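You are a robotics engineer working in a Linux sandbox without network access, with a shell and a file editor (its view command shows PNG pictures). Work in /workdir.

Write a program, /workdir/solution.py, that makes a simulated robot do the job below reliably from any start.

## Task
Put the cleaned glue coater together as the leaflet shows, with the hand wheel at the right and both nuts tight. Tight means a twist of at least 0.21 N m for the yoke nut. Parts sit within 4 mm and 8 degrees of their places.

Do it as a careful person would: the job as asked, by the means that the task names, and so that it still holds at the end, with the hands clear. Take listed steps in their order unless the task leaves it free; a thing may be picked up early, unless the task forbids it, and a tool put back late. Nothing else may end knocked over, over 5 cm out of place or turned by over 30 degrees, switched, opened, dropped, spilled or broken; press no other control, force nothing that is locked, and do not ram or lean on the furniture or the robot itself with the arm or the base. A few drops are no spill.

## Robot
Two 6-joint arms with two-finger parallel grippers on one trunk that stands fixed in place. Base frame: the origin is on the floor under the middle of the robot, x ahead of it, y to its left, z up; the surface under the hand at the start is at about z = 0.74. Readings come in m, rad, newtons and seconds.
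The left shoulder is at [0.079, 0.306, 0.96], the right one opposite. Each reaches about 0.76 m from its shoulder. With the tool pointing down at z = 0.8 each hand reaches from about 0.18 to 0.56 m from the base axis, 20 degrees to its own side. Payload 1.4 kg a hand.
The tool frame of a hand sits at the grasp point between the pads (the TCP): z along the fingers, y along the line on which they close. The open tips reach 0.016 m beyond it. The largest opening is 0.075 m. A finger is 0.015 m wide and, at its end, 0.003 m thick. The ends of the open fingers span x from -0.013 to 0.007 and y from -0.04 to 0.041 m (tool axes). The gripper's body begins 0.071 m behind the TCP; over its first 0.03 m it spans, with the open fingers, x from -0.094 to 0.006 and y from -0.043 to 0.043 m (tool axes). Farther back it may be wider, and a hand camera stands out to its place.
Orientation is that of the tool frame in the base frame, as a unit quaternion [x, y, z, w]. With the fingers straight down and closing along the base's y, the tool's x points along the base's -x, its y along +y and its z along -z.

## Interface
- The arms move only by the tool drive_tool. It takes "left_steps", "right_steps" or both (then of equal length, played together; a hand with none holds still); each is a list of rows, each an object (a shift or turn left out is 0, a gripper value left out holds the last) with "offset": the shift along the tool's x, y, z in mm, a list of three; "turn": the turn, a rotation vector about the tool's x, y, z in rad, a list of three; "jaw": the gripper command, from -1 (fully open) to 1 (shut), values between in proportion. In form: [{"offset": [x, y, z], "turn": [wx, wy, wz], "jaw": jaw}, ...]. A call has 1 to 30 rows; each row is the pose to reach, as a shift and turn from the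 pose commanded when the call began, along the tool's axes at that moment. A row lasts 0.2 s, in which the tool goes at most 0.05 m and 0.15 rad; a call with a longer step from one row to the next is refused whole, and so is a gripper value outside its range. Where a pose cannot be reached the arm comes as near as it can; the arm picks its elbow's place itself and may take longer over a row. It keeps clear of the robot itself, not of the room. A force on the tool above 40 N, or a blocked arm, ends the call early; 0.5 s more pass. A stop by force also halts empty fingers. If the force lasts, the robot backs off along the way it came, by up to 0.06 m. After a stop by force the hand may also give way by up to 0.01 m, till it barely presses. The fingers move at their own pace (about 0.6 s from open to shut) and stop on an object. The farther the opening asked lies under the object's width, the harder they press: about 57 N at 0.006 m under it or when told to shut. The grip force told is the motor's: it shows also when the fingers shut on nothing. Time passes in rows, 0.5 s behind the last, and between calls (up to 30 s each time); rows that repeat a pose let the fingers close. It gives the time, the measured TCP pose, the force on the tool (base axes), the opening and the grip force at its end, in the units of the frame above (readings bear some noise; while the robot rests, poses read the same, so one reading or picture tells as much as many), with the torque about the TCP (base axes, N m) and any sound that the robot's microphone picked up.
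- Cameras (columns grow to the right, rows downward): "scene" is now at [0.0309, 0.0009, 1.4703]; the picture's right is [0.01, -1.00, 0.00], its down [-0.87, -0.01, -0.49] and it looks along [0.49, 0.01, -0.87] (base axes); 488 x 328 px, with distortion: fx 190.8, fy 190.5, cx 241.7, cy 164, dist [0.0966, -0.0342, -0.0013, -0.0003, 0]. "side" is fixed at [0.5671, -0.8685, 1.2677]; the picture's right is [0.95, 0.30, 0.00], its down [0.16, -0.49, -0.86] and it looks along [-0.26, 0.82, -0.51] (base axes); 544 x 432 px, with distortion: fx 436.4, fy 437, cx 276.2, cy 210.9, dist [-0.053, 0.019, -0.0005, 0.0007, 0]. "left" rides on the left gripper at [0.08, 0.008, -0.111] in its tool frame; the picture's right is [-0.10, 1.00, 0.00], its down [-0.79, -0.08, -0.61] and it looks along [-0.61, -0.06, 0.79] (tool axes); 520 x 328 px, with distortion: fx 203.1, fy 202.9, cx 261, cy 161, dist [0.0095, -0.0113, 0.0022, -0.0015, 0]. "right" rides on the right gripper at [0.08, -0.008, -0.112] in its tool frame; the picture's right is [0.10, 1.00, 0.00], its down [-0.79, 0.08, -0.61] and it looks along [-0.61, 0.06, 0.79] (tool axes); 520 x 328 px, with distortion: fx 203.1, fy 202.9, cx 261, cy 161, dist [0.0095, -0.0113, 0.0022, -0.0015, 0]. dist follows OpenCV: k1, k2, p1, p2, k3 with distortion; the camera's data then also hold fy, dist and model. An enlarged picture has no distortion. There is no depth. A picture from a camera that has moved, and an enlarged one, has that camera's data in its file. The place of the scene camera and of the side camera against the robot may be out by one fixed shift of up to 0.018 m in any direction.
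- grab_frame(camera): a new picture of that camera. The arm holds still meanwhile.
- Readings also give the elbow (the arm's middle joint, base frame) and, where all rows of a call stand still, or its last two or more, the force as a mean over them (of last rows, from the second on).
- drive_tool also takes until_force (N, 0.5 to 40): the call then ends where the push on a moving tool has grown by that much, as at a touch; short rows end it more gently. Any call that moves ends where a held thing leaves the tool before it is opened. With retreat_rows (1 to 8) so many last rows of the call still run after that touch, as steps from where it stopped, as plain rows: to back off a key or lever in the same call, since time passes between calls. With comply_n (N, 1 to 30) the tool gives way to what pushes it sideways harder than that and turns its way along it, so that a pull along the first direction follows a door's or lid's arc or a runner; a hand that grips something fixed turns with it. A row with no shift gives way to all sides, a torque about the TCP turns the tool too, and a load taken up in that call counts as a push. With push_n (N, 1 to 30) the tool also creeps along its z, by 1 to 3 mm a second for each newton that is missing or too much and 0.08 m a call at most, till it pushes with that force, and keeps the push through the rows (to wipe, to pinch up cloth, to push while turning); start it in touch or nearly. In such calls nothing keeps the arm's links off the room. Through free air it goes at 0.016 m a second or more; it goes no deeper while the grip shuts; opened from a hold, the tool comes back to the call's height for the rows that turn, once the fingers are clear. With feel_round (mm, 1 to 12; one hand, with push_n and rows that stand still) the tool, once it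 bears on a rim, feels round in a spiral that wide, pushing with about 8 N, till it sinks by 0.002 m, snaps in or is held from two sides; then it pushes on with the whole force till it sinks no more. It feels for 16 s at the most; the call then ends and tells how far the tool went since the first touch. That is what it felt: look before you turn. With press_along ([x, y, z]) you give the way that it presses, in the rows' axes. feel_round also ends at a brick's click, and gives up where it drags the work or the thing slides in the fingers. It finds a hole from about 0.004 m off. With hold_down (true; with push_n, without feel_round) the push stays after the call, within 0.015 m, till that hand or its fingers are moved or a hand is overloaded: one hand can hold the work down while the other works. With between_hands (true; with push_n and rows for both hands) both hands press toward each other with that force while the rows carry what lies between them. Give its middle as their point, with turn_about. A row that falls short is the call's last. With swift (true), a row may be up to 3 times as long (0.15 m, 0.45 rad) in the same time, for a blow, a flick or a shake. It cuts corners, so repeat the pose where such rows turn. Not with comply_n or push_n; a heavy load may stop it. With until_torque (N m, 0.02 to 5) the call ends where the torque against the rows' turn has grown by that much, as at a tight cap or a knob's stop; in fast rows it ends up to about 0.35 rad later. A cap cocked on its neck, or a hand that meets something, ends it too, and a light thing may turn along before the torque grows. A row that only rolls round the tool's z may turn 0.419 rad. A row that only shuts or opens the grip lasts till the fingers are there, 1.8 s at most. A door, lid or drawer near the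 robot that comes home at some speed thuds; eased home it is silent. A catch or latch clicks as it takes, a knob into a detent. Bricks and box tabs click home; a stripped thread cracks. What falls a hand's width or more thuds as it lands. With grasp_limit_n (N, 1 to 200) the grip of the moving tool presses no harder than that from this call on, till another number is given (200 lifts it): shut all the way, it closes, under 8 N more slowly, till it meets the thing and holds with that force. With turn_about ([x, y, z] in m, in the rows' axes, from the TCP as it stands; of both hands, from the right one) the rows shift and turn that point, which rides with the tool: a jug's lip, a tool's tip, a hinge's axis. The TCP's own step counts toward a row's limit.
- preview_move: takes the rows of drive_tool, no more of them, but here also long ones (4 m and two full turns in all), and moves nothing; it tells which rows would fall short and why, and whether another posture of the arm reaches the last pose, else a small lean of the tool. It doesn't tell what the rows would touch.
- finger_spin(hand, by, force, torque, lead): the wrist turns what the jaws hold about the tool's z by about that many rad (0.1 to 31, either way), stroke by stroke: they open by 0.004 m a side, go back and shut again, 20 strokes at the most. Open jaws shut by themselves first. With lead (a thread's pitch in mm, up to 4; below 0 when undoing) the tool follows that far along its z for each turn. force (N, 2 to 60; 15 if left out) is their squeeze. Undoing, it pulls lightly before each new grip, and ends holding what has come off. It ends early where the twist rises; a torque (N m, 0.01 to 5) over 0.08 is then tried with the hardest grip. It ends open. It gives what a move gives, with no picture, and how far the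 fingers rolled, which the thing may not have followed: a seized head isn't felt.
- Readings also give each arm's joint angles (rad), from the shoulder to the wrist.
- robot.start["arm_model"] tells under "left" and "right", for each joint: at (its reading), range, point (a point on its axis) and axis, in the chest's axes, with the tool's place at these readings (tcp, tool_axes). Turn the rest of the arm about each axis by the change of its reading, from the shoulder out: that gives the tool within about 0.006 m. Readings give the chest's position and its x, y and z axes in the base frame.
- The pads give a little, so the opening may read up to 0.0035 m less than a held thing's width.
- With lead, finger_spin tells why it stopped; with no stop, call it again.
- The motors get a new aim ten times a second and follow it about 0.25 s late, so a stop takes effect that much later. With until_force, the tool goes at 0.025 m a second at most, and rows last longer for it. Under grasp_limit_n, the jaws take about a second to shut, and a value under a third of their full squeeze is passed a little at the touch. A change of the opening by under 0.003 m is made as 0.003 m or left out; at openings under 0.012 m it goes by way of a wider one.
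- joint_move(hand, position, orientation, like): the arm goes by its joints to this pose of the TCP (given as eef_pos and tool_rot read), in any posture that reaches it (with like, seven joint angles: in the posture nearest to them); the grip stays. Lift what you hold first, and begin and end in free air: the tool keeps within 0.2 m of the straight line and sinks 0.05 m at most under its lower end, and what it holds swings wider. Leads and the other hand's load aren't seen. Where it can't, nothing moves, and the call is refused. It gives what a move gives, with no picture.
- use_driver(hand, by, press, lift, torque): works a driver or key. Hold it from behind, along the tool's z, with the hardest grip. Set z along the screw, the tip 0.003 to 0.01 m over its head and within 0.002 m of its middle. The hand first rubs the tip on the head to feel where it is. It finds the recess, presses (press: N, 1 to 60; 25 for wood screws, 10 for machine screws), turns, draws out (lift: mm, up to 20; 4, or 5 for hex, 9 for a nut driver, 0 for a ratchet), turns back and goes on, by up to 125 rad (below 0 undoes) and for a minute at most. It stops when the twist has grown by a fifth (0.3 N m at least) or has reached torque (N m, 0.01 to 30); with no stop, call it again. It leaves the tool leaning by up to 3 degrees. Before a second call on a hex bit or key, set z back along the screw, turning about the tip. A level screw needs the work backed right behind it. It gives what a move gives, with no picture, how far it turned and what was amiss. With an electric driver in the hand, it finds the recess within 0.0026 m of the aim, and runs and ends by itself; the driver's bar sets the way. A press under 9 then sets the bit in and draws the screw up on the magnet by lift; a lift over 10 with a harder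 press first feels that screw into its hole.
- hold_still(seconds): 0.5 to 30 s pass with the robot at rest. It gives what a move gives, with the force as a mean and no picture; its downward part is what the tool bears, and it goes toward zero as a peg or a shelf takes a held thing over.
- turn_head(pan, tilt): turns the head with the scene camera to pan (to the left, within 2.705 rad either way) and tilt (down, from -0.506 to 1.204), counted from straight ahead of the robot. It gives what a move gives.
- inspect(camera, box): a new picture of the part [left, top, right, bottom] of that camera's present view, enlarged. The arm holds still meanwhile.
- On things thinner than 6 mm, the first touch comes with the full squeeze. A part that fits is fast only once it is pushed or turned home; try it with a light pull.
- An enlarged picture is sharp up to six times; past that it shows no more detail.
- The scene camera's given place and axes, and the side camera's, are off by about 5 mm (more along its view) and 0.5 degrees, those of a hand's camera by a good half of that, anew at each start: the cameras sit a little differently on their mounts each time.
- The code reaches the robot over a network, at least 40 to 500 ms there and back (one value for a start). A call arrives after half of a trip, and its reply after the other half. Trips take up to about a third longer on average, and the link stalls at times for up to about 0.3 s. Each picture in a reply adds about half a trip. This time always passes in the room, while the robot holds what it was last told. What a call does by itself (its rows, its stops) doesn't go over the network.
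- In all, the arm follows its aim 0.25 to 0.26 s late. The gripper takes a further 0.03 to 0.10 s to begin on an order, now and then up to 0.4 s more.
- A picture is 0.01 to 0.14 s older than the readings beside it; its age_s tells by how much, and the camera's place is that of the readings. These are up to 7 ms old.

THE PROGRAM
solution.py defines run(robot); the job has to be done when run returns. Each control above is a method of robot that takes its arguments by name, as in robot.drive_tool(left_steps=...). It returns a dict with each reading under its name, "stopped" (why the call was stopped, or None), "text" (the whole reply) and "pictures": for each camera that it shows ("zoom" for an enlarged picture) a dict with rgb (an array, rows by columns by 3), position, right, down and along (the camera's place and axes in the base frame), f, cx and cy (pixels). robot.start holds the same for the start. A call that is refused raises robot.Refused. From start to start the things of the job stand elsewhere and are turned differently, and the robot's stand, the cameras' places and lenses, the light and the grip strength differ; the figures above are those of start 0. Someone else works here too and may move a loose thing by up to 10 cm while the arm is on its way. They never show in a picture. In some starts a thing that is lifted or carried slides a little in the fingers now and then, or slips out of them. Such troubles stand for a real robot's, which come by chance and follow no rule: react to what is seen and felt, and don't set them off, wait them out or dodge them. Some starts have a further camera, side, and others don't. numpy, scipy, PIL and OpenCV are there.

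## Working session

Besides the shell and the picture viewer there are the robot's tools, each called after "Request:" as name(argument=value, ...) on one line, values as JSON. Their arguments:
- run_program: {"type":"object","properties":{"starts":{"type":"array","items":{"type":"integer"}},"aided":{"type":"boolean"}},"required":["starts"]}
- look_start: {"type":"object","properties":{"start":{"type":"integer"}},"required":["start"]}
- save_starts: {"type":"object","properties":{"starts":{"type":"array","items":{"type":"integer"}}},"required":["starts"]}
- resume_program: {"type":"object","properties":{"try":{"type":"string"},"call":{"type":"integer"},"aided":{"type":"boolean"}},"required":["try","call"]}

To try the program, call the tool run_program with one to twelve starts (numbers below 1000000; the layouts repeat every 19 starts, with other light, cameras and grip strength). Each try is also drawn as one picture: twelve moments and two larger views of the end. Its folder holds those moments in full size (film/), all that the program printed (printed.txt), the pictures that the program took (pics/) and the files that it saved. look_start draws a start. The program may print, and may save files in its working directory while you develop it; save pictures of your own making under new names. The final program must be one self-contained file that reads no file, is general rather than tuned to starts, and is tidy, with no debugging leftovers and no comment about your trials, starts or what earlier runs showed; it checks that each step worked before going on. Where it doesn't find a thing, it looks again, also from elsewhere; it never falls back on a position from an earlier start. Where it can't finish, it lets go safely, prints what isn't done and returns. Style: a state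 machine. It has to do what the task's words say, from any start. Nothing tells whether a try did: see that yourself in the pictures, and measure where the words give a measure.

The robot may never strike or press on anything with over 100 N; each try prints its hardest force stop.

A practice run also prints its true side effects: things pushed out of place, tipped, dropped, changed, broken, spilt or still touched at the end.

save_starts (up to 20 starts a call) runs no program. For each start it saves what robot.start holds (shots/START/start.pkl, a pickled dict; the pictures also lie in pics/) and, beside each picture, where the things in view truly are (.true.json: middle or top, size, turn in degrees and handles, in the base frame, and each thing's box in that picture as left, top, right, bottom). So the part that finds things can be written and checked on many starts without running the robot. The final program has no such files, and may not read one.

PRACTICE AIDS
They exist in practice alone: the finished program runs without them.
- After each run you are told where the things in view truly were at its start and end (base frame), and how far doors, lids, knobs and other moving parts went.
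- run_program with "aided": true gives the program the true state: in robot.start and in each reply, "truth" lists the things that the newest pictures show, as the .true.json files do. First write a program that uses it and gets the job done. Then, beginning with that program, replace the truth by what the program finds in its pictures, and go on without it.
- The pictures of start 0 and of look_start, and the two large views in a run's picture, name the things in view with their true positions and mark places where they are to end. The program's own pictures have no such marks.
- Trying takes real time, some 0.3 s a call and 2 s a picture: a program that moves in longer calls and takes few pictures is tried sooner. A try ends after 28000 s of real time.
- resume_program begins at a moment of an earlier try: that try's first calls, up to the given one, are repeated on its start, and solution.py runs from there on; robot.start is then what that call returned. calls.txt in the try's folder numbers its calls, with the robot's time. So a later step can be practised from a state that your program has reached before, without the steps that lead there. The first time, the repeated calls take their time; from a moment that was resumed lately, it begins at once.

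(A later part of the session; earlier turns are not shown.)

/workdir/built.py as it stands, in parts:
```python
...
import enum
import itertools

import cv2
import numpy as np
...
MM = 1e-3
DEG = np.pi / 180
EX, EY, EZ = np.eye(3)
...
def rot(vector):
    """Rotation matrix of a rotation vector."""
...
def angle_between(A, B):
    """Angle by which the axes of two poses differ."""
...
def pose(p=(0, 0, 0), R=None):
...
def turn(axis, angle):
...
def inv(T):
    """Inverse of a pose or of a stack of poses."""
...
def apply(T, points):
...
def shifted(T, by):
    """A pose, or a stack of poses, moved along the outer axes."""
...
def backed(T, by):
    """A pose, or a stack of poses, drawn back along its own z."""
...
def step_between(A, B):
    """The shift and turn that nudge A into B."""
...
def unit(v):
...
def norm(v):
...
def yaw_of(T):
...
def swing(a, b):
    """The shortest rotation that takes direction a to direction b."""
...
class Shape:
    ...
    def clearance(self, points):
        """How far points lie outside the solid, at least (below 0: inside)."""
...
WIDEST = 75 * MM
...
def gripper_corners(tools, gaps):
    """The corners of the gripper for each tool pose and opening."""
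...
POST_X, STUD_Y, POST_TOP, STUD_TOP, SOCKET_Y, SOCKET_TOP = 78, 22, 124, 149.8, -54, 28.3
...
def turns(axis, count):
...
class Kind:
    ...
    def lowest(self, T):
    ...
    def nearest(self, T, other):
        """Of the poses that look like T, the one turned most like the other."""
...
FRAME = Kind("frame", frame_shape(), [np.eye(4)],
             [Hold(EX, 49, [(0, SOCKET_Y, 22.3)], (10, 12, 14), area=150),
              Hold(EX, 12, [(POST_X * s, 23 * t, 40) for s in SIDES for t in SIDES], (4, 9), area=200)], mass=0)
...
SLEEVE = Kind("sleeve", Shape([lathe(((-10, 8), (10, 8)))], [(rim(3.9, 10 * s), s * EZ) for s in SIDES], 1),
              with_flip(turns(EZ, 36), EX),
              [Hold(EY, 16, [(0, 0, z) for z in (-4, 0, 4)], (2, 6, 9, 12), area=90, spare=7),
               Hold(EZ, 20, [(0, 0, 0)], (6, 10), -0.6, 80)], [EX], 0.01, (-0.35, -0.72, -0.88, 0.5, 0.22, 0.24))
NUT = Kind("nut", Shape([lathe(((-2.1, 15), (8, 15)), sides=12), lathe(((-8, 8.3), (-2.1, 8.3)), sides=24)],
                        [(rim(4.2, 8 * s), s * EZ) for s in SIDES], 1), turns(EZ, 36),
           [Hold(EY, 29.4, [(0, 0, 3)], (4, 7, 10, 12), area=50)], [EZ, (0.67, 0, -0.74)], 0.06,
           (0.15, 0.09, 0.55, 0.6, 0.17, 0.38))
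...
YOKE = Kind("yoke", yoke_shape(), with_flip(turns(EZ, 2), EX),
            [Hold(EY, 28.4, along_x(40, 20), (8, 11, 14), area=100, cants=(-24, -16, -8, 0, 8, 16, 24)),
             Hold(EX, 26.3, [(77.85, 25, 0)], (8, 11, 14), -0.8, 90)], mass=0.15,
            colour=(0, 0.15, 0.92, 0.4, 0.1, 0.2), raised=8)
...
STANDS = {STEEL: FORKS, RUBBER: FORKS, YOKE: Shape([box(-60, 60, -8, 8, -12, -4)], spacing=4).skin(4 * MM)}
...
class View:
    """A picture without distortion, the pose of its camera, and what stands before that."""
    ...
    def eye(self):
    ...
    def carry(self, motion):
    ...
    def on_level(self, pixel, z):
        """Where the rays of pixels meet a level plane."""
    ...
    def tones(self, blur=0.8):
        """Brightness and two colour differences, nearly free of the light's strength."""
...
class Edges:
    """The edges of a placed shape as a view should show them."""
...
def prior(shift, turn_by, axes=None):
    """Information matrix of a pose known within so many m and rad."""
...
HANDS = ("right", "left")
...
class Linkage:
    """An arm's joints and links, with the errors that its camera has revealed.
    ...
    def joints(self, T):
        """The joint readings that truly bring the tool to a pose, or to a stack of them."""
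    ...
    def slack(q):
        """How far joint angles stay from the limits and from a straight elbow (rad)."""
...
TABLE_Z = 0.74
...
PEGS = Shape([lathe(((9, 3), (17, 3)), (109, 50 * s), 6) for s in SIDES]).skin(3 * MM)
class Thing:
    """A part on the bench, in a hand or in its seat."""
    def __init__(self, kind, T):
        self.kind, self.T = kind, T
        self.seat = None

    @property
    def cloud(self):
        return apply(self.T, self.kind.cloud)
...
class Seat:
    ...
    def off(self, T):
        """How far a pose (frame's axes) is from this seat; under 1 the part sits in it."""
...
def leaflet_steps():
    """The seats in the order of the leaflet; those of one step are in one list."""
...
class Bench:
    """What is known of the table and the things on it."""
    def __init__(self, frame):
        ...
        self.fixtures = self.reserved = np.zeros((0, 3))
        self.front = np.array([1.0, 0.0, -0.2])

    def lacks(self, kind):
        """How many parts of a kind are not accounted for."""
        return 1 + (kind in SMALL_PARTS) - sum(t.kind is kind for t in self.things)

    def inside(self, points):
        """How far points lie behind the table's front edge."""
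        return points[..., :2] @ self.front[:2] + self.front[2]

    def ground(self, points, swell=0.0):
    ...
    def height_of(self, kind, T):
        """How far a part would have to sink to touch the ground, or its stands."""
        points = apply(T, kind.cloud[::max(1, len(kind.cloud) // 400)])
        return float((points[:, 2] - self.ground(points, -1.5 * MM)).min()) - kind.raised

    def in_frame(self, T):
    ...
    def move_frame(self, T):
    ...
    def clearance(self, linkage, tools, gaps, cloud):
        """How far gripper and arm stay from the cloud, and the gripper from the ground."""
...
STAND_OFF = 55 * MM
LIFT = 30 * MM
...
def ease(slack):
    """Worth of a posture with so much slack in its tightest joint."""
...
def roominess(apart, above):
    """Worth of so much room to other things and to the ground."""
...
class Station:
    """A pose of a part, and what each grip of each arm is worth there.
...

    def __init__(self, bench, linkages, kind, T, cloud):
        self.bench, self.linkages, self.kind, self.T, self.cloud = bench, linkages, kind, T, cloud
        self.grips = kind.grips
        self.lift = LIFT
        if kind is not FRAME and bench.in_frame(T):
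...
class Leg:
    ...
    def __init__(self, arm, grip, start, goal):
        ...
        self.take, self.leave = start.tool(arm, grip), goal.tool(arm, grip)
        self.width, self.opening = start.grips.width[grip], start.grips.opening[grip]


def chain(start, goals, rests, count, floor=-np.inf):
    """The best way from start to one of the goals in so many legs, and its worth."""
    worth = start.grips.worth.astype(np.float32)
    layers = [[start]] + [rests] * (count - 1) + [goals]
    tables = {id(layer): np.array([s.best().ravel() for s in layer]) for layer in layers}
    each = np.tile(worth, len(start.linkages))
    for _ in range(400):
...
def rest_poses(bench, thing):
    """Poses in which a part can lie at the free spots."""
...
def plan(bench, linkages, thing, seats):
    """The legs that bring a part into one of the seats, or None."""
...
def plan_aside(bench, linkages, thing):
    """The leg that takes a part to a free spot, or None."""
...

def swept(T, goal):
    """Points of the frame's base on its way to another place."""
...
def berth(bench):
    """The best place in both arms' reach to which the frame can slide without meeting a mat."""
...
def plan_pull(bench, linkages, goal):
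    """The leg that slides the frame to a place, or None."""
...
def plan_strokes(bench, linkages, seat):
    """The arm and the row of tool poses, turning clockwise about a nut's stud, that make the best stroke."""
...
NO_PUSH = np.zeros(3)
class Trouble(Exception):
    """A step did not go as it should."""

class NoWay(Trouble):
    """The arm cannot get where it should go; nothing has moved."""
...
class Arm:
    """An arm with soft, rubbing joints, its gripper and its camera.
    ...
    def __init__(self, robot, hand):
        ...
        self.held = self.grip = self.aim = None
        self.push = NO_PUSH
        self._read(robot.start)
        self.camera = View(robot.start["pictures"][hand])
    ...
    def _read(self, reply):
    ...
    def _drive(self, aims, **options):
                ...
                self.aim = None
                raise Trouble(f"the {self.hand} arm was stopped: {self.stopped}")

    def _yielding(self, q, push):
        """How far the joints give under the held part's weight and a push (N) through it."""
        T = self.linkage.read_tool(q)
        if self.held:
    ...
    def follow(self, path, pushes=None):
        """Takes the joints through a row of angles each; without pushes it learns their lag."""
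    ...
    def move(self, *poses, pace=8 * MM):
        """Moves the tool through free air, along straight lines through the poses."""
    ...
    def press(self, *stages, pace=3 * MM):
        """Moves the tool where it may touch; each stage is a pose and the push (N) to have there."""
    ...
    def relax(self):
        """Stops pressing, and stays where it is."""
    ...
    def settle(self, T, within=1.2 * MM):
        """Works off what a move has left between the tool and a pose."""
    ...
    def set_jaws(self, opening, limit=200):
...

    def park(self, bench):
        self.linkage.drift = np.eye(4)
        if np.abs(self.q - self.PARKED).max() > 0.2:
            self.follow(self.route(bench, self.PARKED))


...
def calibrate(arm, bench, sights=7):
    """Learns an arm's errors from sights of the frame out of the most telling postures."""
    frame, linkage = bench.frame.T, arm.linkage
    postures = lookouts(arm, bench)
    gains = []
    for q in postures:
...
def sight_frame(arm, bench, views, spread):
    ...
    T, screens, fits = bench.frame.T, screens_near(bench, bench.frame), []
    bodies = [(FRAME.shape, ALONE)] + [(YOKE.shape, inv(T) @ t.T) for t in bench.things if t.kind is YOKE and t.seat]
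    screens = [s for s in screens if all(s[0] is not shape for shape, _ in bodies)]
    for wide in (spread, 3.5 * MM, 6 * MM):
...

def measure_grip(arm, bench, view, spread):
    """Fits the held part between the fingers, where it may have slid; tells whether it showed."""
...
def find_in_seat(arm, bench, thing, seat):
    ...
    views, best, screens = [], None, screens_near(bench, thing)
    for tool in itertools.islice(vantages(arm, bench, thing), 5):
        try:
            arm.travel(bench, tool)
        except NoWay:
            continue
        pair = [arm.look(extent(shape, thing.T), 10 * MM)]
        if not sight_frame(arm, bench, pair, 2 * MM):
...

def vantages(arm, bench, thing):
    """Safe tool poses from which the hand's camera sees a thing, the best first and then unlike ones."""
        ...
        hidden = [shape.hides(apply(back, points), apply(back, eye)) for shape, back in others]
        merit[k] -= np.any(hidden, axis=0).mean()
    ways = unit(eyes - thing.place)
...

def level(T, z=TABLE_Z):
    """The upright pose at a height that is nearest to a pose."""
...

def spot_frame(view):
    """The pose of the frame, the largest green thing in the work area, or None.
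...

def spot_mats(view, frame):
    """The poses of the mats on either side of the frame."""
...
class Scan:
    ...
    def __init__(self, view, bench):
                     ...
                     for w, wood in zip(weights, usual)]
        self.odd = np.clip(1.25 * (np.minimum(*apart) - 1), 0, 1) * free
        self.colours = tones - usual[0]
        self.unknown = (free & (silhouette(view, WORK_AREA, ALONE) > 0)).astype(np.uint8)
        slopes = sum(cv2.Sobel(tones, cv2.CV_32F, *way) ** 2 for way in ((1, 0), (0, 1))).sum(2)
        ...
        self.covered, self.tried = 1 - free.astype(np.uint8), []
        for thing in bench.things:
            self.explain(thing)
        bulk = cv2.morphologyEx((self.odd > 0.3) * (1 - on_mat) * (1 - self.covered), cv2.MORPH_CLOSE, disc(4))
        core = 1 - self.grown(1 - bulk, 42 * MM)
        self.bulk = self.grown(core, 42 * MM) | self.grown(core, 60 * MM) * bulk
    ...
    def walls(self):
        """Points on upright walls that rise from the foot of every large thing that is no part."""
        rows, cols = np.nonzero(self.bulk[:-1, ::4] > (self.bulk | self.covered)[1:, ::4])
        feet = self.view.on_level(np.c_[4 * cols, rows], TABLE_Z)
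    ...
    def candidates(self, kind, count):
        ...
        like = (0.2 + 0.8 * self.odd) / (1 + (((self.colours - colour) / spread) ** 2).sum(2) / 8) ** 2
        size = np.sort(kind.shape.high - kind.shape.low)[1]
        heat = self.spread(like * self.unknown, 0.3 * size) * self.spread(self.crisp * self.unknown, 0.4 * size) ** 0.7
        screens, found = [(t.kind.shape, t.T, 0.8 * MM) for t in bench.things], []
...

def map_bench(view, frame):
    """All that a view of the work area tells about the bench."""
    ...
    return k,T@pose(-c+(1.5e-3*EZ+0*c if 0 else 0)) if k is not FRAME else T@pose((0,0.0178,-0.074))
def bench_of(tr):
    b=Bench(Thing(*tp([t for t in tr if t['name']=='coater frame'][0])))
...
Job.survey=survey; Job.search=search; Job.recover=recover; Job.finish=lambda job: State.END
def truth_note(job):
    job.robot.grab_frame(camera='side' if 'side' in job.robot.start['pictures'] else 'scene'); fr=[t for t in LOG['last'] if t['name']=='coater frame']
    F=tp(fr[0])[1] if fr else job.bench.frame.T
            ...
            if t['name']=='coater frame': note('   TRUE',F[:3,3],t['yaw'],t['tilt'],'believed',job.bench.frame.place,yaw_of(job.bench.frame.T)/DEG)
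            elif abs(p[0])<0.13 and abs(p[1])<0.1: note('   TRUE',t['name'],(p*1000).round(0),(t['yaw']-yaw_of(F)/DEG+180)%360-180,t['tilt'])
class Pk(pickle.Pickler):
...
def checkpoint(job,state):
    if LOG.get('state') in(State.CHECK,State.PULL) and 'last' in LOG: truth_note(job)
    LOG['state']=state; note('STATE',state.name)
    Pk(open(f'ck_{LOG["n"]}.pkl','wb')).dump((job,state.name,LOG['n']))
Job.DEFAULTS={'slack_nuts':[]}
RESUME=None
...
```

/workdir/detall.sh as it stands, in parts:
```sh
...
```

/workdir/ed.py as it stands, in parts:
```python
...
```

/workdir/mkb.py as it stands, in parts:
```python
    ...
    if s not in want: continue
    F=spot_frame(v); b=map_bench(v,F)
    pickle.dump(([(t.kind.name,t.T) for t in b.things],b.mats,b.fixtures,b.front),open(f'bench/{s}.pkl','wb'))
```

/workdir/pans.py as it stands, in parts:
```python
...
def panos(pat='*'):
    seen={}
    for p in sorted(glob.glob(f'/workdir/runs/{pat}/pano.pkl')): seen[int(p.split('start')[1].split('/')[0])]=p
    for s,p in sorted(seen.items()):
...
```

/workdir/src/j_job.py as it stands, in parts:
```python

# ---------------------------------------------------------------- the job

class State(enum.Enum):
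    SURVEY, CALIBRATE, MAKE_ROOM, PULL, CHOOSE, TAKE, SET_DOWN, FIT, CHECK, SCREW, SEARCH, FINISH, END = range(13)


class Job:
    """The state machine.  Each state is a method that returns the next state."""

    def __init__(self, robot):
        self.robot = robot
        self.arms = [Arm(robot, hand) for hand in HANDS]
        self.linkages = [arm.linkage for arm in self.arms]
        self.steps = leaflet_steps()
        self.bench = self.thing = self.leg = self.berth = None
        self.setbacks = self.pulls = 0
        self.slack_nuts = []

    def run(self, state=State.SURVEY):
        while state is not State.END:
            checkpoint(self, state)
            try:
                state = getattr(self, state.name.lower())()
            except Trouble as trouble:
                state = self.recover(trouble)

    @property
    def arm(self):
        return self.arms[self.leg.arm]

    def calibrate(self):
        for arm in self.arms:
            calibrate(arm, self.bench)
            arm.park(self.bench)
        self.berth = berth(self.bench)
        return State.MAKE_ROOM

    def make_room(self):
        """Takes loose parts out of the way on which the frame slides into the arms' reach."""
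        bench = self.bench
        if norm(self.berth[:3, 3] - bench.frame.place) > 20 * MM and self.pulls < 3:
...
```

```bash
cd /workdir; cat > /tmp/e1.py <<'E'
import sys; sys.path.insert(0,'/workdir')
from ed import *
# ---- head
between('h_survey','def spot_frame(','def spot_mats(','''def spot_frame(view, bodies):
    """The best fit of the frame, with the parts in it, to one of the largest green things in the work area."""
    area = silhouette(view, WORK_AREA, ALONE) > 0
    colours = view.tones() - np.median(view.tones()[area], 0)
    count, _, stats, middles = cv2.connectedComponentsWithStats(
        cv2.morphologyEx((area & greenish(colours)).astype(np.uint8), cv2.MORPH_OPEN, disc(2)))
    known = prior(0.015, (0.01, 0.01, 0.1))
    for blob in np.argsort(-stats[1:, cv2.CC_STAT_AREA])[:3] + 1:
        middle = pose(view.on_level(middles[blob], TABLE_Z + 0.025) - 0.025 * EZ)
        guesses = [middle @ spin @ pose(0.018 * EY) for spin in turns(EZ, 60)]
        matches = slid(view, FRAME.shape, guesses, 0.06, (), 3 * MM)[0]
        found = max((fit([view], bodies, T, known, 9 * MM) for T, _ in matches[:6]), key=lambda f: f.score)
        note("spot frame", found.share, found.T[:3, 3], yaw_of(found.T) / DEG)
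        if found.share > 0.48:
            return found.T
    return None


''')
sub('h_survey',('def level(T,','''def greenish(colours):
    return (colours[..., 1] < -0.3) & (colours[..., 2] > 0.9 * colours[..., 1])


def level(T,'''),
('''        self.odd = np.clip(1.25 * (np.minimum(*apart) - 1), 0, 1) * free
        self.colours = tones - usual[0]
''','''        self.colours, on_frame = tones - usual[0], silhouette(view, FRAME.shape, bench.frame.T)
        self.odd = np.clip(1.25 * (np.minimum(*apart) - 1), 0, 1) * free
        self.odd *= 1 - self.grown(on_frame, 3 * MM) * self.grown(greenish(self.colours).astype(np.uint8), 2 * MM)
'''),
('''        for thing in bench.things:
            self.explain(thing)
        bulk = cv2.morphologyEx((self.odd > 0.3) * (1 - on_mat) * (1 - self.covered), cv2.MORPH_CLOSE, disc(4))
''','''        for thing in bench.things[1:]:
            self.explain(thing)
        self.on_frame = self.grown(on_frame, 2.5 * MM)
        bulk = (self.odd > 0.3) * (1 - (on_mat | self.on_frame | self.covered))
        bulk = cv2.morphologyEx(bulk, cv2.MORPH_CLOSE, disc(4))
'''),
('(self.bulk | self.covered)[1:, ::4]','(self.bulk | self.covered | self.on_frame)[1:, ::4]'),
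('''        size = np.sort(kind.shape.high - kind.shape.low)[1]
        heat =''','''        like *= 1 - 0.5 * self.on_frame
        size = np.sort(kind.shape.high - kind.shape.low)[1]
        heat ='''))
between('h_survey','def map_bench(',None,'''class Head:
    """The camera on the head; fix is the motion that makes up for the error of its stated place."""

    GAZES = ((0.03, 1.0), (0.25, 1.15), (-0.2, 0.85))

    def __init__(self, robot):
        self.robot, self.camera, self.fix = robot, None, np.eye(4)

    def look(self, points):
        view = panorama(self.robot, self.camera, points, 5)
        view.carry(self.fix)
        return view

    def survey(self):
        """All that the head sees of the bench."""
        for pan, tilt in self.GAZES:
            self.robot.turn_head(pan=pan, tilt=tilt)
            self.camera, self.fix = View(self.robot.grab_frame(camera="scene")["pictures"]["scene"]), np.eye(4)
            view = self.look(WORK_AREA.corners)
            T = spot_frame(view, [(FRAME.shape, ALONE)])
            if T is not None:
                self.fix = level(T) @ inv(T)
                view.carry(self.fix)
                return map_bench(view, level(T))
        raise Trouble("the frame is not found")


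def map_bench(view, frame):
    bench = Bench(Thing(FRAME, frame))
    bench.mats = spot_mats(view, frame)
    scan = Scan(view, bench)
    bench.front = scan.table_edge()
    scan.add_missing()
    bench.fixtures = np.vstack([scan.walls()] + [apply(T, PEGS) for T in bench.mats if T[1, 3] < frame[1, 3]]
                               + [apply(t.T, STANDS[t.kind]) for t in bench.things if t.kind in STANDS])
    return bench


def follow_frame(view, bench):
    """Takes over where the frame shows in a view of the head; tells whether it has moved."""
    T, bodies = bench.frame.T, bench.assembly()
    found = fit([view], bodies, T, prior((0.01, 0.01, 0.001), (0.004, 0.004, 0.05)), 15 * MM)
    note("follow frame", found.share, mm(step_between(T, found.T)))
    seen = found.T if found.share > 0.48 else spot_frame(view, bodies)
    if seen is None or norm((seen - T)[:2, 3]) < 6 * MM and angle_between(level(seen), T) < 2 * DEG:
        return False
    bench.move_frame(level(seen))
    return True


def review(view, bench):
    """Forgets the loose parts that do not show where they were, and looks for all that are missing."""
    for thing in bench.loose():
        shape = thing.kind.shape
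        screens = [(t.kind.shape, t.T, 0.8 * MM) for t in bench.things if t is not thing]
        found = fit([view], [(shape, ALONE)], thing.T, prior(2 * MM, 2 * DEG), 5 * MM, screens)
        if found.share < 0.42 and found.expected > 0.3 * Edges(view, shape, thing.T).weight.sum():
            note("forget", thing.kind.name, found.share, thing.place)
            bench.things.remove(thing)
    Scan(view, bench).add_missing()
''')
# ---- bench
sub('d_reach',('''        self.seat = None

    @property
    def cloud''','''        self.seat, self.inspected = None, False

    @property
    def cloud'''),
('''        self.front = np.array([1.0, 0.0, -0.2])
''','''        self.front = np.array([1.0, 0.0, -0.2])
        self.handicaps = {}

    def loose(self, kind=None):
        return [t for t in self.things[1:] if not t.seat and kind in (None, t.kind)]

    def assembly(self):
        """The shapes of the frame and of the parts in their seats, with their poses in the frame."""
        return [(t.kind.shape, inv(self.frame.T) @ t.T) for t in self.things if t.seat or t is self.frame]
'''),
('''        return float((points[:, 2] - self.ground(points, -1.5 * MM)).min()) - kind.raised
''','''        local = apply(inv(self.frame.T), points)[:, :2]
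        on_base = np.all((local > FRAME.shape.low[:2] + 4 * MM) & (local < FRAME.shape.high[:2] - 4 * MM), axis=1)
        ground = np.where(on_base, TABLE_Z + 14.5 * MM, self.ground(points, -1.5 * MM))
        return float((points[:, 2] - ground).min()) - kind.raised
'''))
# ---- planning
sub('e_plan',('def __init__(self, bench, linkages, kind, T, cloud):','def __init__(self, bench, linkages, kind, T, cloud, grips=None):'),
('self.grips = kind.grips\n','self.grips = grips or kind.grips\n'),
('each = np.tile(worth, len(start.linkages))','each = np.tile(worth, len(start.linkages)) - np.ravel(start.bench.handicaps.get(start.kind, 0))'),
('''        self.width, self.opening = start.grips.width[grip], start.grips.opening[grip]
''','''        self.width, self.opening = start.grips.width[grip], start.grips.opening[grip]

    def shun(self, bench, kind):
        """Makes this grip, and those like it, worth less from now on."""
        grips = kind.grips
        alike = np.einsum("nij,ij->n", grips.G[:, :3, :3], grips.G[self.grip, :3, :3]) > 1 + 2 * np.cos(22 * DEG)
        handicap = bench.handicaps.setdefault(kind, np.zeros((len(HANDS), len(grips.G)), np.float32))
        handicap[self.arm, alike & (grips.width == self.width)] += 0.7
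'''),
('''def swept(T, goal):''','''def plan_release(bench, linkage, thing, grip, opening):
    """A pose in which a part can be set down as it is held, and that of the tool there; or None."""
    held = types.SimpleNamespace(G=inv(grip)[None], opening=np.array([opening]))
    cloud, best, merit = bench.cloud([thing]), None, -np.inf
    for T in rest_poses(bench, thing):
        rest = Station(bench, [linkage], thing.kind, T, cloud, held)
        while rest.best().max() > merit and not rest.check(0, np.array([0])):
            pass
        if rest.best().max() > merit:
            best, merit = (T, rest.tool(0, 0)), rest.best().max()
    return best


def plan_rake(bench, linkages, thing):
    """The arm, the tool pose with a fingertip on a part's top, and the shift that drags it nearer; or None."""
    cloud, points = bench.cloud([thing]), thing.cloud
    tree, top = cKDTree(cloud[::3]), points[points[:, 2] > points[:, 2].max() - 2.5 * MM]
    arm = int(np.argmin([norm(thing.place - linkage.shoulder) for linkage in linkages]))
    linkage, drag, gain = linkages[arm], None, 6 * MM
    inward = unit((linkage.shoulder - thing.place) * (1, 1, 0))
    for angle in np.array([0, -20, 20, -40, 40]) * DEG:
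        for length in np.arange(8, 61, 4) * MM:
            moved = points[::6] + length * rot(EZ * angle) @ inward
            if (bench.ground(moved, 3 * MM).max() > points[:, 2].min() + 5 * MM
                    or tree.query(moved)[0].min() < min(8 * MM, tree.query(points[::6])[0].min() - MM)):
                break
            if length * np.cos(angle) ** 3 > gain:
                drag, gain = length * rot(EZ * angle) @ inward, length * np.cos(angle) ** 3
    if drag is None:
        return None
    tools = np.array([turn(EZ, np.arctan2(-inward[1], -inward[0]) + yaw) @ turn(EY, np.pi - tilt) @ turn(EZ, roll)
                      for yaw in np.arange(-30, 31, 15) * DEG for tilt in np.arange(20, 71, 2.5) * DEG
                      for roll in np.arange(-100, 101, 10) * DEG])
    corners = gripper_corners(tools, 0.0)
    tips = corners[np.arange(len(tools)), corners[..., 2].argmin(1)]
    tools = shifted(tools, top.mean(0) - 4 * MM * unit(drag) - tips)[np.linalg.norm(tips, axis=1) < 25 * MM]
    worth = np.zeros(len(tools))
    for shift in (0 * drag, drag, 20 * MM * EZ):
        moved = shifted(tools, shift)
        apart, above = bench.clearance(linkage, moved, 0.0, cloud)
        worth += roominess(apart, above - 3 * MM) + ease(linkage.slack(linkage.joints(moved)) + 0.04)
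    return (arm, tools[worth.argmax()], drag) if np.isfinite(worth.max(initial=-np.inf)) else None


def swept(T, goal):'''))
sub('a_geom',('import itertools\n','import itertools\nimport types\n'))
# ---- arm
sub('f_arm',('''    def park(self, bench):
        self.linkage.drift = np.eye(4)
        if np.abs(self.q - self.PARKED).max() > 0.2:
            self.follow(self.route(bench, self.PARKED))
''','''    def rise(self):
        """Parks the arm by a way high above the table."""
        self.follow(self._spaced([self.q, self._lifted(self.q, 1.02, 0), self.PARKED]))

    def park(self, bench):
        self.linkage.drift = np.eye(4)
        if np.abs(self.q - self.PARKED).max() > 0.2:
            try:
                self.follow(self.route(bench, self.PARKED))
            except NoWay:
                self.rise()

    def withdraw(self, by=STAND_OFF):
        """Takes the empty fingers back the way they came, or else upward."""
        for T in (backed(self.tool, by), shifted(backed(self.tool, by / 2), by / 2 * EZ), backed(self.tool, by / 2)):
            try:
                return self.move(T)
            except NoWay:
                continue
'''),
('''                raise Trouble(f"the {self.hand} arm was stopped: {self.stopped}")
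''','''                raise Trouble(f"the {self.hand} arm was stopped: {self.stopped}")
            if self.held and self.gap < self.held_gap - 4 * MM:
                self.held_gap = self.gap
                raise Trouble(f"the {self.held.kind.name} has slipped")
'''),
('''        self.push = NO_PUSH
        self._read(robot.start)''','''        self.push, self.held_gap = NO_PUSH, 0.0
        self._read(robot.start)'''))
sub('g_measure',('''    frame, linkage = bench.frame.T, arm.linkage
''','''    frame, linkage = bench.frame.T, arm.linkage
    linkage.error, linkage.sightings = 0 * linkage.error, []
'''),
('''def vantages(''','''def recognise(views, bench, thing, span):
    """The best fit of a loose part that may lie in another stance, up to span m from where it was."""
    kind, screens = thing.kind, screens_near(bench, thing)
    starts = [identify(view, bench, kind, thing.place, span, screens).T for view in views] + [thing.T]
    found = max((fit(views, [(kind.shape, ALONE)], T, prior(4 * MM, 3 * DEG), 6 * MM, screens) for T in starts),
                key=lambda f: f.score if f.found > 100 else -np.inf)
    note("recognise", kind.name, found.share, found.found, mm(step_between(thing.T, kind.nearest(found.T, thing.T))))
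    return found


def tour(arm, bench, thing, count):
    """Takes the hand's camera to one vantage on a thing after the other."""
    for tool in itertools.islice(vantages(arm, bench, thing), count):
        try:
            arm.travel(bench, tool)
        except NoWay:
            continue
        yield


def vantages('''),
('''    for tool in itertools.islice(vantages(arm, bench, thing), 5):
        try:
            arm.travel(bench, tool)
        except NoWay:
            continue
        pair =''','''    for _ in tour(arm, bench, thing, 5):
        pair ='''),
('''    bodies = [(FRAME.shape, ALONE)] + [(YOKE.shape, inv(T) @ t.T) for t in bench.things if t.kind is YOKE and t.seat]
''','''    bodies = [body for body in bench.assembly() if body[0] in (FRAME.shape, YOKE.shape)]
'''),
('merit[k] -= np.any(hidden, axis=0).mean()','merit[k] -= np.mean(np.any(hidden, axis=0))'))
open('/workdir/src/j_job.py','w').write('''

# ---------------------------------------------------------------- the job

class State(enum.Enum):
    (SURVEY, CALIBRATE, MAKE_ROOM, PULL, CHOOSE, INSPECT, RAKE, TAKE, SET_DOWN, FIT, CHECK, SCREW,
     RECOVER, SEARCH, FINISH, END) = range(16)


class Job:
    """The state machine.  Each state is a method that returns the next state."""

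    PATIENCE = 14

    def __init__(self, robot):
        self.head = Head(robot)
        self.arms = [Arm(robot, hand) for hand in HANDS]
        self.linkages = [arm.linkage for arm in self.arms]
        self.steps = leaflet_steps()
        self.bench = self.thing = self.leg = self.berth = None
        self.calibrated = self.in_doubt = False
        self.detours = self.pulls = 0
        self.slack_nuts = []

    def run(self, state=State.SURVEY):
        while state is not State.END:
            checkpoint(self, state)
            try:
                state = getattr(self, state.name.lower())()
            except Trouble as trouble:
                print(f"{state.name.lower()}: {trouble}")
                note("TROUBLE", trouble)
                self.detours += 1
                if state in (State.FIT, State.TAKE) and not isinstance(trouble, Lost):
                    self.leg.shun(self.bench, self.thing.kind)
                if state is State.FINISH:
                    state = State.END
                else:
                    state = State.RECOVER if self.detours < self.PATIENCE + 4 else State.FINISH
        self.report()

    @property
    def arm(self):
        return self.arms[self.leg.arm]

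    def free_arm(self, index):
        """An arm, once the other one is out of its way."""
        self.arms[1 - index].park(self.bench)
        return self.arms[index]

    def nearer_arm(self, place):
        return self.free_arm(int(np.argmin([norm(place - linkage.shoulder) for linkage in self.linkages])))

    def open_seats(self):
        """The free seats of the leaflet's next step."""
        return next((free for free in ([s for s in step if not s.thing] for step in self.steps) if free), [])

    def survey(self):
        """Finds the frame, the mats, the parts and what else stands in the way."""
        for arm in self.arms:
            arm.rise()
        self.bench = self.head.survey()
        return State.CALIBRATE

    def calibrate(self):
        """Lets each arm learn its errors against the frame."""
        bench = self.bench
        for arm in self.arms:
            calibrate(arm, bench)
            arm.park(bench)
        if follow_frame(self.head.look(extent(FRAME.shape, bench.frame.T)), bench):
            raise Trouble("the frame has moved")
        self.calibrated, self.berth = True, berth(bench)
        return State.MAKE_ROOM

    def make_room(self):
        """Takes loose parts out of the way on which the frame slides into the arms' reach."""
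        bench = self.bench
        if norm(self.berth[:3, 3] - bench.frame.place) > 20 * MM and self.pulls < 3:
            bench.reserved = swept(bench.frame.T, self.berth)
            way = cKDTree(bench.reserved[:, :2])
            blocking = [t for t in bench.loose() if way.query(t.cloud[:, :2])[0].min() < 18 * MM]
            if self.clear_away(blocking):
                return State.TAKE
            if all(way.query(t.cloud[:, :2])[0].min() > 5 * MM for t in blocking):
                return State.PULL
        self.berth, bench.reserved = None, bench.reserved[:0]
        return State.CHOOSE

    def clear_away(self, things):
        """Plans to take one of these things to a free spot; tells whether there is a way."""
        for thing in things:
            legs = plan_aside(self.bench, self.linkages, thing)
            if legs:
                self.thing, self.leg = thing, legs[0]
                return True
        return False

    def pull(self):
        """Slides the frame, which is too heavy to lift, toward the robot."""
        bench, self.thing = self.bench, self.bench.frame
        self.pulls += 1
        self.leg = plan_pull(bench, self.linkages, self.berth)
        note("PULL", bench.frame.place, self.berth[:3, 3], self.leg and (HANDS[self.leg.arm], self.leg.width, inv(bench.frame.T)[:3] @ self.leg.take[:, 3]))
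        if not self.leg or not self.grasp():
            return State.MAKE_ROOM
        arm = self.arm
        start, force = arm.tool, 6.0
        goal = shifted(start, (self.berth[:3, 3] - bench.frame.place) * (1, 1, 0))
        for _ in range(30):
            here = np.r_[arm.tool[:2, 3], start[2, 3]]
            left = goal[:3, 3] - here
            if norm(left) < 4 * MM or force > 27:
                break
            step = unit(left) * min(norm(left), 15 * MM)
            arm.press((pose(here + step, start[:3, :3]), force * unit(left) + 10 * EZ), pace=4 * MM)
            force += 150 * (here + step - arm.tool[:3, 3]) @ unit(left)
            note("  pull", force, mm(step_between(goal, arm.tool)))
        arm.relax()
        arm.relax()
        self.let_go(arm, self.leg.opening)
        find_frame(arm, bench)
        return State.MAKE_ROOM

    def choose(self):
        """Picks the leaflet's next part and the way to its seat."""
        bench, seats = self.bench, self.open_seats()
        if self.detours > self.PATIENCE or not (seats or self.slack_nuts):
            return State.FINISH
        if self.in_doubt:
            return State.SEARCH
        if self.berth is not None:
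            return State.MAKE_ROOM
        if self.slack_nuts:
            return State.SCREW
        loose = bench.loose(seats[0].kind)
        if not loose:
            raise Lost(f"no {seats[0].kind.name} is in sight")
        plans = [(*plan(bench, self.linkages, thing, seats), thing) for thing in loose]
        legs, worth, self.thing = max(plans, key=lambda p: p[1] + 2 * (p[2] is self.thing))
        if legs:
            self.leg = legs[0]
            note("PLAN", self.thing.kind.name, len(legs), HANDS[self.leg.arm], self.leg.width * 1000, worth, np.degrees(np.arccos(-self.leg.take[2, 2])), np.degrees(np.arccos(-self.leg.leave[2, 2])))
            return State.TAKE
        if not self.thing.inspected:
            return State.INSPECT
        self.detours += 1
        place = self.thing.place
        if min(norm(place - linkage.shoulder) for linkage in self.linkages) > 0.62:
            return State.RAKE
        if self.clear_away([t for t in bench.loose() if 0 < norm(t.place - place) < 0.07 + t.kind.shape.radius]):
            return State.TAKE
        raise Trouble(f"no way is found to bring the {self.thing.kind.name} to its place")

    def inspect(self):
        """Looks at a loose part from close by and from two sides."""
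        bench, thing = self.bench, self.thing
        arm, views = self.nearer_arm(thing.place), []
        for _ in tour(arm, bench, thing, 4):
            views.append(arm.look(extent(thing.kind.shape, thing.T), 30 * MM))
            if len(views) == 2:
                break
        found = recognise(views, bench, thing, 30 * MM)
        if found.share < 0.42:
            raise Lost(f"the {thing.kind.name} is not where it was")
        thing.T, thing.inspected = found.T, True
        return State.CHOOSE

    def rake(self):
        """Drags a part that lies out of the fingers' reach nearer, with a fingertip on its top."""
        bench, thing = self.bench, self.thing
        way = plan_rake(bench, self.linkages, thing)
        if not way:
            raise Trouble(f"the {thing.kind.name} is out of reach")
        arm, touch, drag = self.free_arm(way[0]), way[1], way[2]
        note("RAKE", drag / MM, np.degrees(np.arccos(-touch[2, 2])), arm.linkage.joints(touch))
        arm.opening = 0.0
        arm.travel(bench, shifted(touch, 20 * MM * EZ + 20 * MM * unit(drag)))
        found = recognise([arm.look(extent(thing.kind.shape, thing.T), 15 * MM)], bench, thing, 12 * MM)
        miss = found.T[:3, 3] - thing.place
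        if found.share < 0.4 or norm(miss) > 15 * MM:
            raise Lost(f"the {thing.kind.name} is not where it was")
        touch = shifted(touch, miss)
        arm.move(shifted(touch, 14 * MM * EZ), shifted(touch, 5 * MM * EZ), pace=4 * MM)
        arm.settle(shifted(touch, 5 * MM * EZ))
        note("  over", mm(step_between(touch, arm.tool)))
        arm.press((touch, -3 * EZ), pace=2 * MM)
        note("  touch", mm(step_between(touch, arm.tool)))
        arm.press((shifted(touch, drag), 2 * unit(drag) - 3 * EZ), pace=3 * MM)
        note("  dragged", mm(step_between(touch, arm.tool)))
        arm.press((shifted(arm.tool, 25 * MM * EZ), NO_PUSH))
        thing.T = shifted(found.T, drag / 2)
        return State.INSPECT

    def grasp(self):
        """Looks at the thing from close by and shuts the fingers on it, unless it lies otherwise than planned."""
        bench, thing, leg = self.bench, self.thing, self.leg
        arm, hold = self.free_arm(leg.arm), inv(thing.T) @ leg.take
        arm.opening = leg.opening
        arm.travel(bench, backed(leg.take, STAND_OFF))
        found = measure_loose(arm, bench, thing)
        miss = step_between(thing.T, found)
        thing.T = found
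        if norm(miss[:3]) > 8 * MM or norm(miss[3:]) > 8 * DEG:
            self.detours += 0.5
            return False
        goal = thing.T @ hold
        arm.move(backed(goal, 35 * MM), backed(goal, 20 * MM), goal, pace=6 * MM)
        arm.settle(goal)
        note("  settled", mm(step_between(goal, arm.tool)))
        arm.grip = inv(arm.tool) @ thing.T
        arm.grip[1, 3] = inv(hold)[1, 3]
        arm.set_jaws(0.0)
        note("  gap", arm.gap / MM, leg.width / MM)
        arm.held, arm.held_gap = thing, arm.gap
        if abs(arm.gap - leg.width + 1 * MM) > 3.5 * MM:
            self.let_go(arm, leg.opening)
            raise Trouble(f"the {thing.kind.name} does not sit right in the fingers")
        return True

    def let_go(self, arm, opening):
        if arm.held is self.bench.frame:
            self.bench.move_frame(level(arm.load))
        else:
            arm.held.T, arm.held.inspected = arm.load, False
        arm.held = None
        arm.relax()
        arm.set_jaws(opening)
        if arm.gap < opening - 1.5 * MM:
            arm.set_jaws(arm.gap - 3 * MM)
        arm.withdraw()

    def take(self):
        """Picks the part up and measures it in the fingers."""
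        if not self.grasp():
            return State.CHOOSE
        arm = self.arm
        arm.move(shifted(arm.tool, self.leg.start.lift * EZ))
        view = arm.look(extent(self.thing.kind.shape, arm.load), 6 * MM)
        if not measure_grip(arm, self.bench, view, 2 * MM) and arm.gap < 3 * MM:
            raise Trouble(f"the {self.thing.kind.name} is not in the fingers")
        return State.FIT if isinstance(self.leg.goal, SeatStation) else State.SET_DOWN

    def put(self, arm, rest, tool):
        """Sets the held part down in a pose that the tool was to reach."""
        thing = arm.held
        goal = thing.kind.nearest(rest, tool @ arm.grip)
        if thing.kind.axis is not None:
            goal[:3, :3] = swing(tool[:3, :3] @ arm.grip[:3, :3] @ thing.kind.axis,
                                 goal[:3, :3] @ thing.kind.axis) @ tool[:3, :3] @ arm.grip[:3, :3]
        arm.travel(self.bench, shifted(goal, LIFT * EZ) @ inv(arm.grip))
        measure_grip(arm, self.bench, arm.look(extent(thing.kind.shape, arm.load), 8 * MM), 1.5 * MM)
        arm.press((shifted(goal, -3 * MM * EZ) @ inv(arm.grip), NO_PUSH), pace=5 * MM)
        note("set down", mm(step_between(goal, arm.load)))
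        self.let_go(arm, self.leg.opening)
        thing.T = shifted(goal, (thing.place - goal[:3, 3]) * (1, 1, 0))

    def set_down(self):
        self.put(self.arm, self.leg.goal.T, self.leg.leave)
        self.detours += 1
        return State.CHOOSE

    def fit(self):
        """Brings the held part into its seat and lets go of it."""
        fitting = Fitting(self.arm, self.bench, self.leg)
        fitting.enter()
        fitting.lower()
        self.let_go(self.arm, self.leg.width + fitting.seat.spare)
        return State.CHECK

    def check(self):
        """Looks whether the part that was let go sits in its seat."""
        bench, thing, seat = self.bench, self.thing, self.leg.goal.seat
        seat.tries += 1
        T = find_in_seat(self.arm, bench, thing, seat)
        if T is None:
            raise Lost(f"the {thing.kind.name} does not show in its seat")
        if seat.off(inv(bench.frame.T) @ T) >= 1:
            note("NOT SEATED")
            thing.T, thing.inspected = T, True
            self.detours += 1
            return State.CHOOSE
        thing.seat, seat.thing, self.detours = seat, thing, 0
        thing.T = shifted(thing.T, (T[:3, 3] - thing.place) * (0.6, 0.6, 1 if thing.kind is NUT else 0.6))
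        if thing.kind is NUT:
            self.slack_nuts = [seat] + [t.seat for t in bench.things if t.kind is NUT and t.seat and t is not thing]
        return State.CHOOSE

    def screw(self):
        """Tightens a nut; the first one is tried again after the second."""
        seat = self.slack_nuts[0]
        strokes = plan_strokes(self.bench, self.linkages, seat)
        if not strokes:
            raise Trouble("no arm can turn the nut")
        note("STROKES", strokes[0], len(strokes[1]), np.degrees(np.arccos(-strokes[1][0, 2, 2])))
        Screwing(self.free_arm(strokes[0]), self.bench, seat, strokes[1]).tighten()
        self.slack_nuts.pop(0)
        return State.CHOOSE

    def recover(self):
        """Empties the hands and takes them clear of the work."""
        if not self.calibrated:
            return State.SURVEY
        self.in_doubt = True
        for arm in self.arms:
            if np.abs(arm.q - arm.PARKED).max() > 0.2:
                self.empty(arm)
        return State.CHOOSE

    def empty(self, arm):
        """Sets down what a hand still holds, and draws the hand back."""
        bench, thing = self.bench, arm.held
        arm.relax()
        if thing is bench.frame:
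            return self.let_go(arm, self.leg.opening)
        if thing and arm.gap < 3 * MM:
            view = arm.look(extent(thing.kind.shape, arm.load), 8 * MM)
            if self.leg.width > 6 * MM or not measure_grip(arm, bench, view, 2 * MM):
                bench.things.remove(thing)
                thing = arm.held = None
        if not thing:
            if arm.opening < arm.gap - 3 * MM:
                arm.set_jaws(min(arm.gap + 12 * MM, WIDEST))
            return arm.withdraw(35 * MM)
        lift = bench.frame.place[2] + STUD_TOP * MM + 10 * MM if bench.in_frame(arm.load) else TABLE_Z + LIFT
        arm.press((shifted(arm.tool, max(lift - thing.kind.lowest(arm.load), 0) * EZ), NO_PUSH), pace=5 * MM)
        measure_grip(arm, bench, arm.look(extent(thing.kind.shape, arm.load), 10 * MM), 3 * MM)
        rest = plan_release(bench, arm.linkage, thing, arm.grip, self.leg.opening)
        if not rest:
            raise Trouble(f"there is no place to set the {thing.kind.name} down")
        self.put(arm, *rest)

    def search(self):
        """Looks over the bench anew with the head and, for a part that it does not see, with the hands."""
        bench = self.bench
        for arm in self.arms:
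            arm.park(bench)
        view = self.head.look(WORK_AREA.corners)
        if follow_frame(view, bench) and len(bench.assembly()) == 1:
            self.berth, self.pulls = berth(bench), 0
        review(view, bench)
        self.in_doubt, seats = False, self.open_seats()
        around = apply(bench.frame.T, np.array([(0, 0.1, 0), (0, -0.1, 0), (0.13, 0, 0), (-0.13, 0, 0)]))
        for place in [*around, *(apply(T, (x, 0, 0)) for T in bench.mats for x in (-0.1, 0.12))]:
            if not seats or bench.loose(seats[0].kind):
                break
            arm, probe = self.nearer_arm(place), Thing(SLEEVE, pose(place + 0.02 * EZ))
            for _ in tour(arm, bench, probe, 1):
                Scan(arm.look(place[None], 0.12), bench).add_missing()
        return State.CHOOSE

    def finish(self):
        """Leaves both hands empty and clear of the work."""
        for arm in self.arms if self.bench else ():
            if arm.held:
                below = self.bench.height_of(arm.held.kind, arm.load) if arm.held is not self.bench.frame else 0
                for _ in range(int(below / (5 * MM)) + 2):
                    height = arm.tool[2, 3]
                    arm.press((shifted(arm.tool, -5 * MM * EZ), NO_PUSH))
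                    if height - arm.tool[2, 3] < 1.5 * MM:
                        break
                self.let_go(arm, self.leg.opening)
            arm.park(self.bench)
        return State.END

    def report(self):
        missing = [seat.kind.name for step in self.steps for seat in step if not seat.thing]
        missing += ["tightening a nut"] * len(self.slack_nuts)
        print("Not done: " + ", ".join(missing) if missing else "The glue coater is together and both nuts are tight.")
''')
sub('f_arm',('class NoWay(Trouble):','''class Lost(Trouble):
    """A thing is not where it was."""


class NoWay(Trouble):'''))
sub('g_measure',('''def measure_grip(''','''def find_frame(arm, bench):
    """Measures the frame anew after it has been moved."""
    for attempt in range(3):
        view = arm.look(extent(FRAME.shape, bench.frame.T), 15 * MM)
        guesses = [bench.frame.T @ turn(EZ, a * 3 * DEG) for a in range(-3, 4)]
        found = locate(view, FRAME.shape, guesses, 25 * MM, prior((0.02, 0.02, 0.004), (0.01, 0.01, 0.1)),
                       screens_near(bench, bench.frame))
        note("find frame", found.share, mm(step_between(bench.frame.T, found.T)))
        if found.share > 0.45:
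            return bench.move_frame(found.T)
        for q in lookouts(arm, bench, attempt + 1)[-1:]:
            arm.follow(arm.route(bench, q))
    raise Lost("the frame is not found")


def measure_loose(arm, bench, thing):
    """The pose of the thing in front of the open fingers."""
    kind, screens, known = thing.kind, screens_near(bench, thing), prior(4 * MM, 3 * DEG)
    views, bodies = [arm.look(extent(kind.shape, thing.T), 12 * MM)], [(kind.shape, ALONE)]
    if kind is not FRAME and bench.in_frame(thing.T) and sight_frame(arm, bench, views, 2 * MM):
        found = fit(views[:1], bodies, thing.T, prior(1 * MM, 1.5 * DEG), 3 * MM, screens)
    else:
        found = max(locate(views[0], kind.shape, [thing.T], 12 * MM, known, screens),
                    fit(views[:1], bodies, thing.T, known, 8 * MM, screens), key=lambda f: f.score)
        if found.share < 0.52 and kind is not FRAME:
            other = recognise([arm.look(extent(kind.shape, thing.T), 35 * MM)], bench, thing, 35 * MM)
            found = other if other.share > found.share + 0.1 else found
    note("take", kind.name, found.share, mm(step_between(thing.T, found.T)))
    if found.share < 0.38:
        raise Lost(f"the {kind.name} is not where it was")
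    return kind.nearest(found.T, thing.T)


def measure_grip('''))
between('x_dev','def bench_of(','def truth_note(','''_map=map_bench
def map_bench(view,frame):
    if LOG['f'] not in (None,sys.stdout): pickle.dump((view.rgb,view.f,view.centre,view.T,LOG.get('last')),open('pano.pkl','wb'))
    return _map(view,frame)
''')
sub('x_dev',("Job.DEFAULTS={'slack_nuts':[]}","Job.DEFAULTS={}"),("""    job.robot.grab_frame(camera='side' if 'side' in job.robot.start['pictures'] else 'scene')""","""    robot=job.head.robot; robot.grab_frame(camera='side' if 'side' in robot.start['pictures'] else 'scene')"""),
("in(State.CHECK,State.PULL)","in(State.CHECK,State.PULL,State.RAKE)"),("elif abs(p[0])<0.13 and abs(p[1])<0.1:","elif LOG.get('state') is State.RAKE: note('   TRUE',t['name'],t['centre'],t['tilt'])\n            elif abs(p[0])<0.13 and abs(p[1])<0.1:"))
E
python3 /tmp/e1.py; sed -i 's/F=spot_frame(v)/F=spot0(v)/' det.py mkb.py idt.py; cat >> pans.py <<'E'
def spot0(v):
    T=spot_frame(v,[(FRAME.shape,ALONE)])
    if T is None: return None
    v.carry(level(T)@inv(T)); return level(T)
E
cat > /tmp/p.py <<'E'
import sys; sys.path.insert(0,'/workdir')
from pans import *
for s in (1,9,24,27,35):
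    b=load_bench(s); L=[Linkage(h) for h in HANDS]
    t=max(b.loose(NUT),key=lambda t:norm(t.place-L[0].shoulder)); t0=time.time(); w=plan_rake(b,L,t)
    print(s,t.place,w and (w[2],np.degrees(np.arccos(-w[1][2,2])).round(),L[0].joints(w[1])),time.time()-t0)
    if w:
        t.T=shifted(t.T,w[2]); b.move_frame(berth(b)); legs,worth=plan(b,L,t,leaflet_steps()[8]); print('   then',worth)
        t0=time.time(); print(plan_release(b,L[0],t,inv(legs[0].take)@t.T,0.05)[0][:3,3],time.time()-t0)
E
OMP_NUM_THREADS=1 python3 /tmp/p.py; bash detall.sh
```

```text
1 [ 0.785 -0.189  0.748] (array([-0.059, -0.009,  0.   ]), np.float64(65.0), array([ 0.157,  1.437,  0.836, -0.253,  1.338, -1.332])) 0.8720238208770752
   then -4.416424492746591
[ 0.32  -0.1    0.761] 1.0014772415161133
9 [ 0.759 -0.361  0.748] (array([-0.06 ,  0.005,  0.   ]), np.float64(52.0), array([-0.041,  1.322,  0.893,  0.094,  2.014,  1.769])) 0.9524209499359131
   then -3.8052405513823033
[ 0.48  -0.26   0.761] 1.5711941719055176
24 [ 0.77  -0.196  0.748] (array([-0.059, -0.009,  0.   ]), np.float64(55.0), array([ 0.127,  1.371,  0.844, -0.02 ,  1.77 ,  1.538])) 1.001375675201416
   then -5.357890943437814
[ 0.46  -0.16   0.761] 1.2091896533966064
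27 [ 0.766 -0.312  0.748] (array([-0.028,  0.   ,  0.   ]), np.float64(55.0), array([0.034, 1.351, 0.842, 0.073, 2.032, 1.577])) 1.1644916534423828
   then -4.7816643513739105
[ 0.4   -0.1    0.752] 1.121737003326416
35 [ 0.8   -0.264  0.748] (array([-0.052, -0.002,  0.   ]), np.float64(63.0), array([ 0.055,  1.496,  0.669, -0.1  ,  1.345, -1.342])) 1.241368293762207
   then -4.7800490655004975
[ 0.46  -0.38   0.761] 1.205653190612793
lower 0.73; 0 frame 0.4 deg front 198 mm -0.0 deg 16 t 2 54 []
middle 0.68; middle 0.61; 1 frame 0.1 deg front 183 mm 2.1 deg 16 t 2 48 []
4 frame -0.1 deg front 207 mm 2.3 deg 16 t 2 31 []
9 frame 0.3 deg front 201 mm -0.1 deg 16 t 2 21 []
middle 0.64; 11 frame 0.0 deg front 197 mm 0.3 deg 16 t 2 56 []
18 frame -0.5 deg front 220 mm -0.7 deg 16 t 2 25 []
rubber 0.67; middle 0.63; 21 frame 0.4 deg front 191 mm 0.0 deg 16 t 2 80 []
rubber 0.61; middle 0.7; 22 frame 0.3 deg front 194 mm 0.1 deg 16 t 2 81 []
lower 0.7; 24 frame 0.8 deg front 200 mm 0.3 deg 16 t 2 65 []
middle 0.73; 25 frame 0.3 deg front 189 mm 1.1 deg 16 t 2 48 []
26 frame 0.7 deg front 202 mm -0.4 deg 16 t 2 17 []
27 frame 0.2 deg front 199 mm 0.1 deg 16 t 2 21 ['middle bearing 13 at [0.563, -0.468, 0.75] tilt 90']
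middle 0.68; 29 frame 0.2 deg front 198 mm 0.1 deg 16 t 2 38 ['spring sleeve 12 at [0.533, -0.402, 0.747] tilt 90']
31 frame 0.7 deg front 197 mm -5.3 deg 16 t 2 29 []
32 frame 0.6 deg front 193 mm -4.0 deg 16 t 2 24 []
33 frame -0.2 deg front 204 mm -0.3 deg 16 t 2 23 ['spring sleeve 10 at [0.597, -0.4, 0.75] tilt 0']
34 frame -0.1 deg front 189 mm -6.2 deg 16 t 2 21 []
35 frame -0.2 deg front 194 mm 0.4 deg 16 t 2 33 []
```

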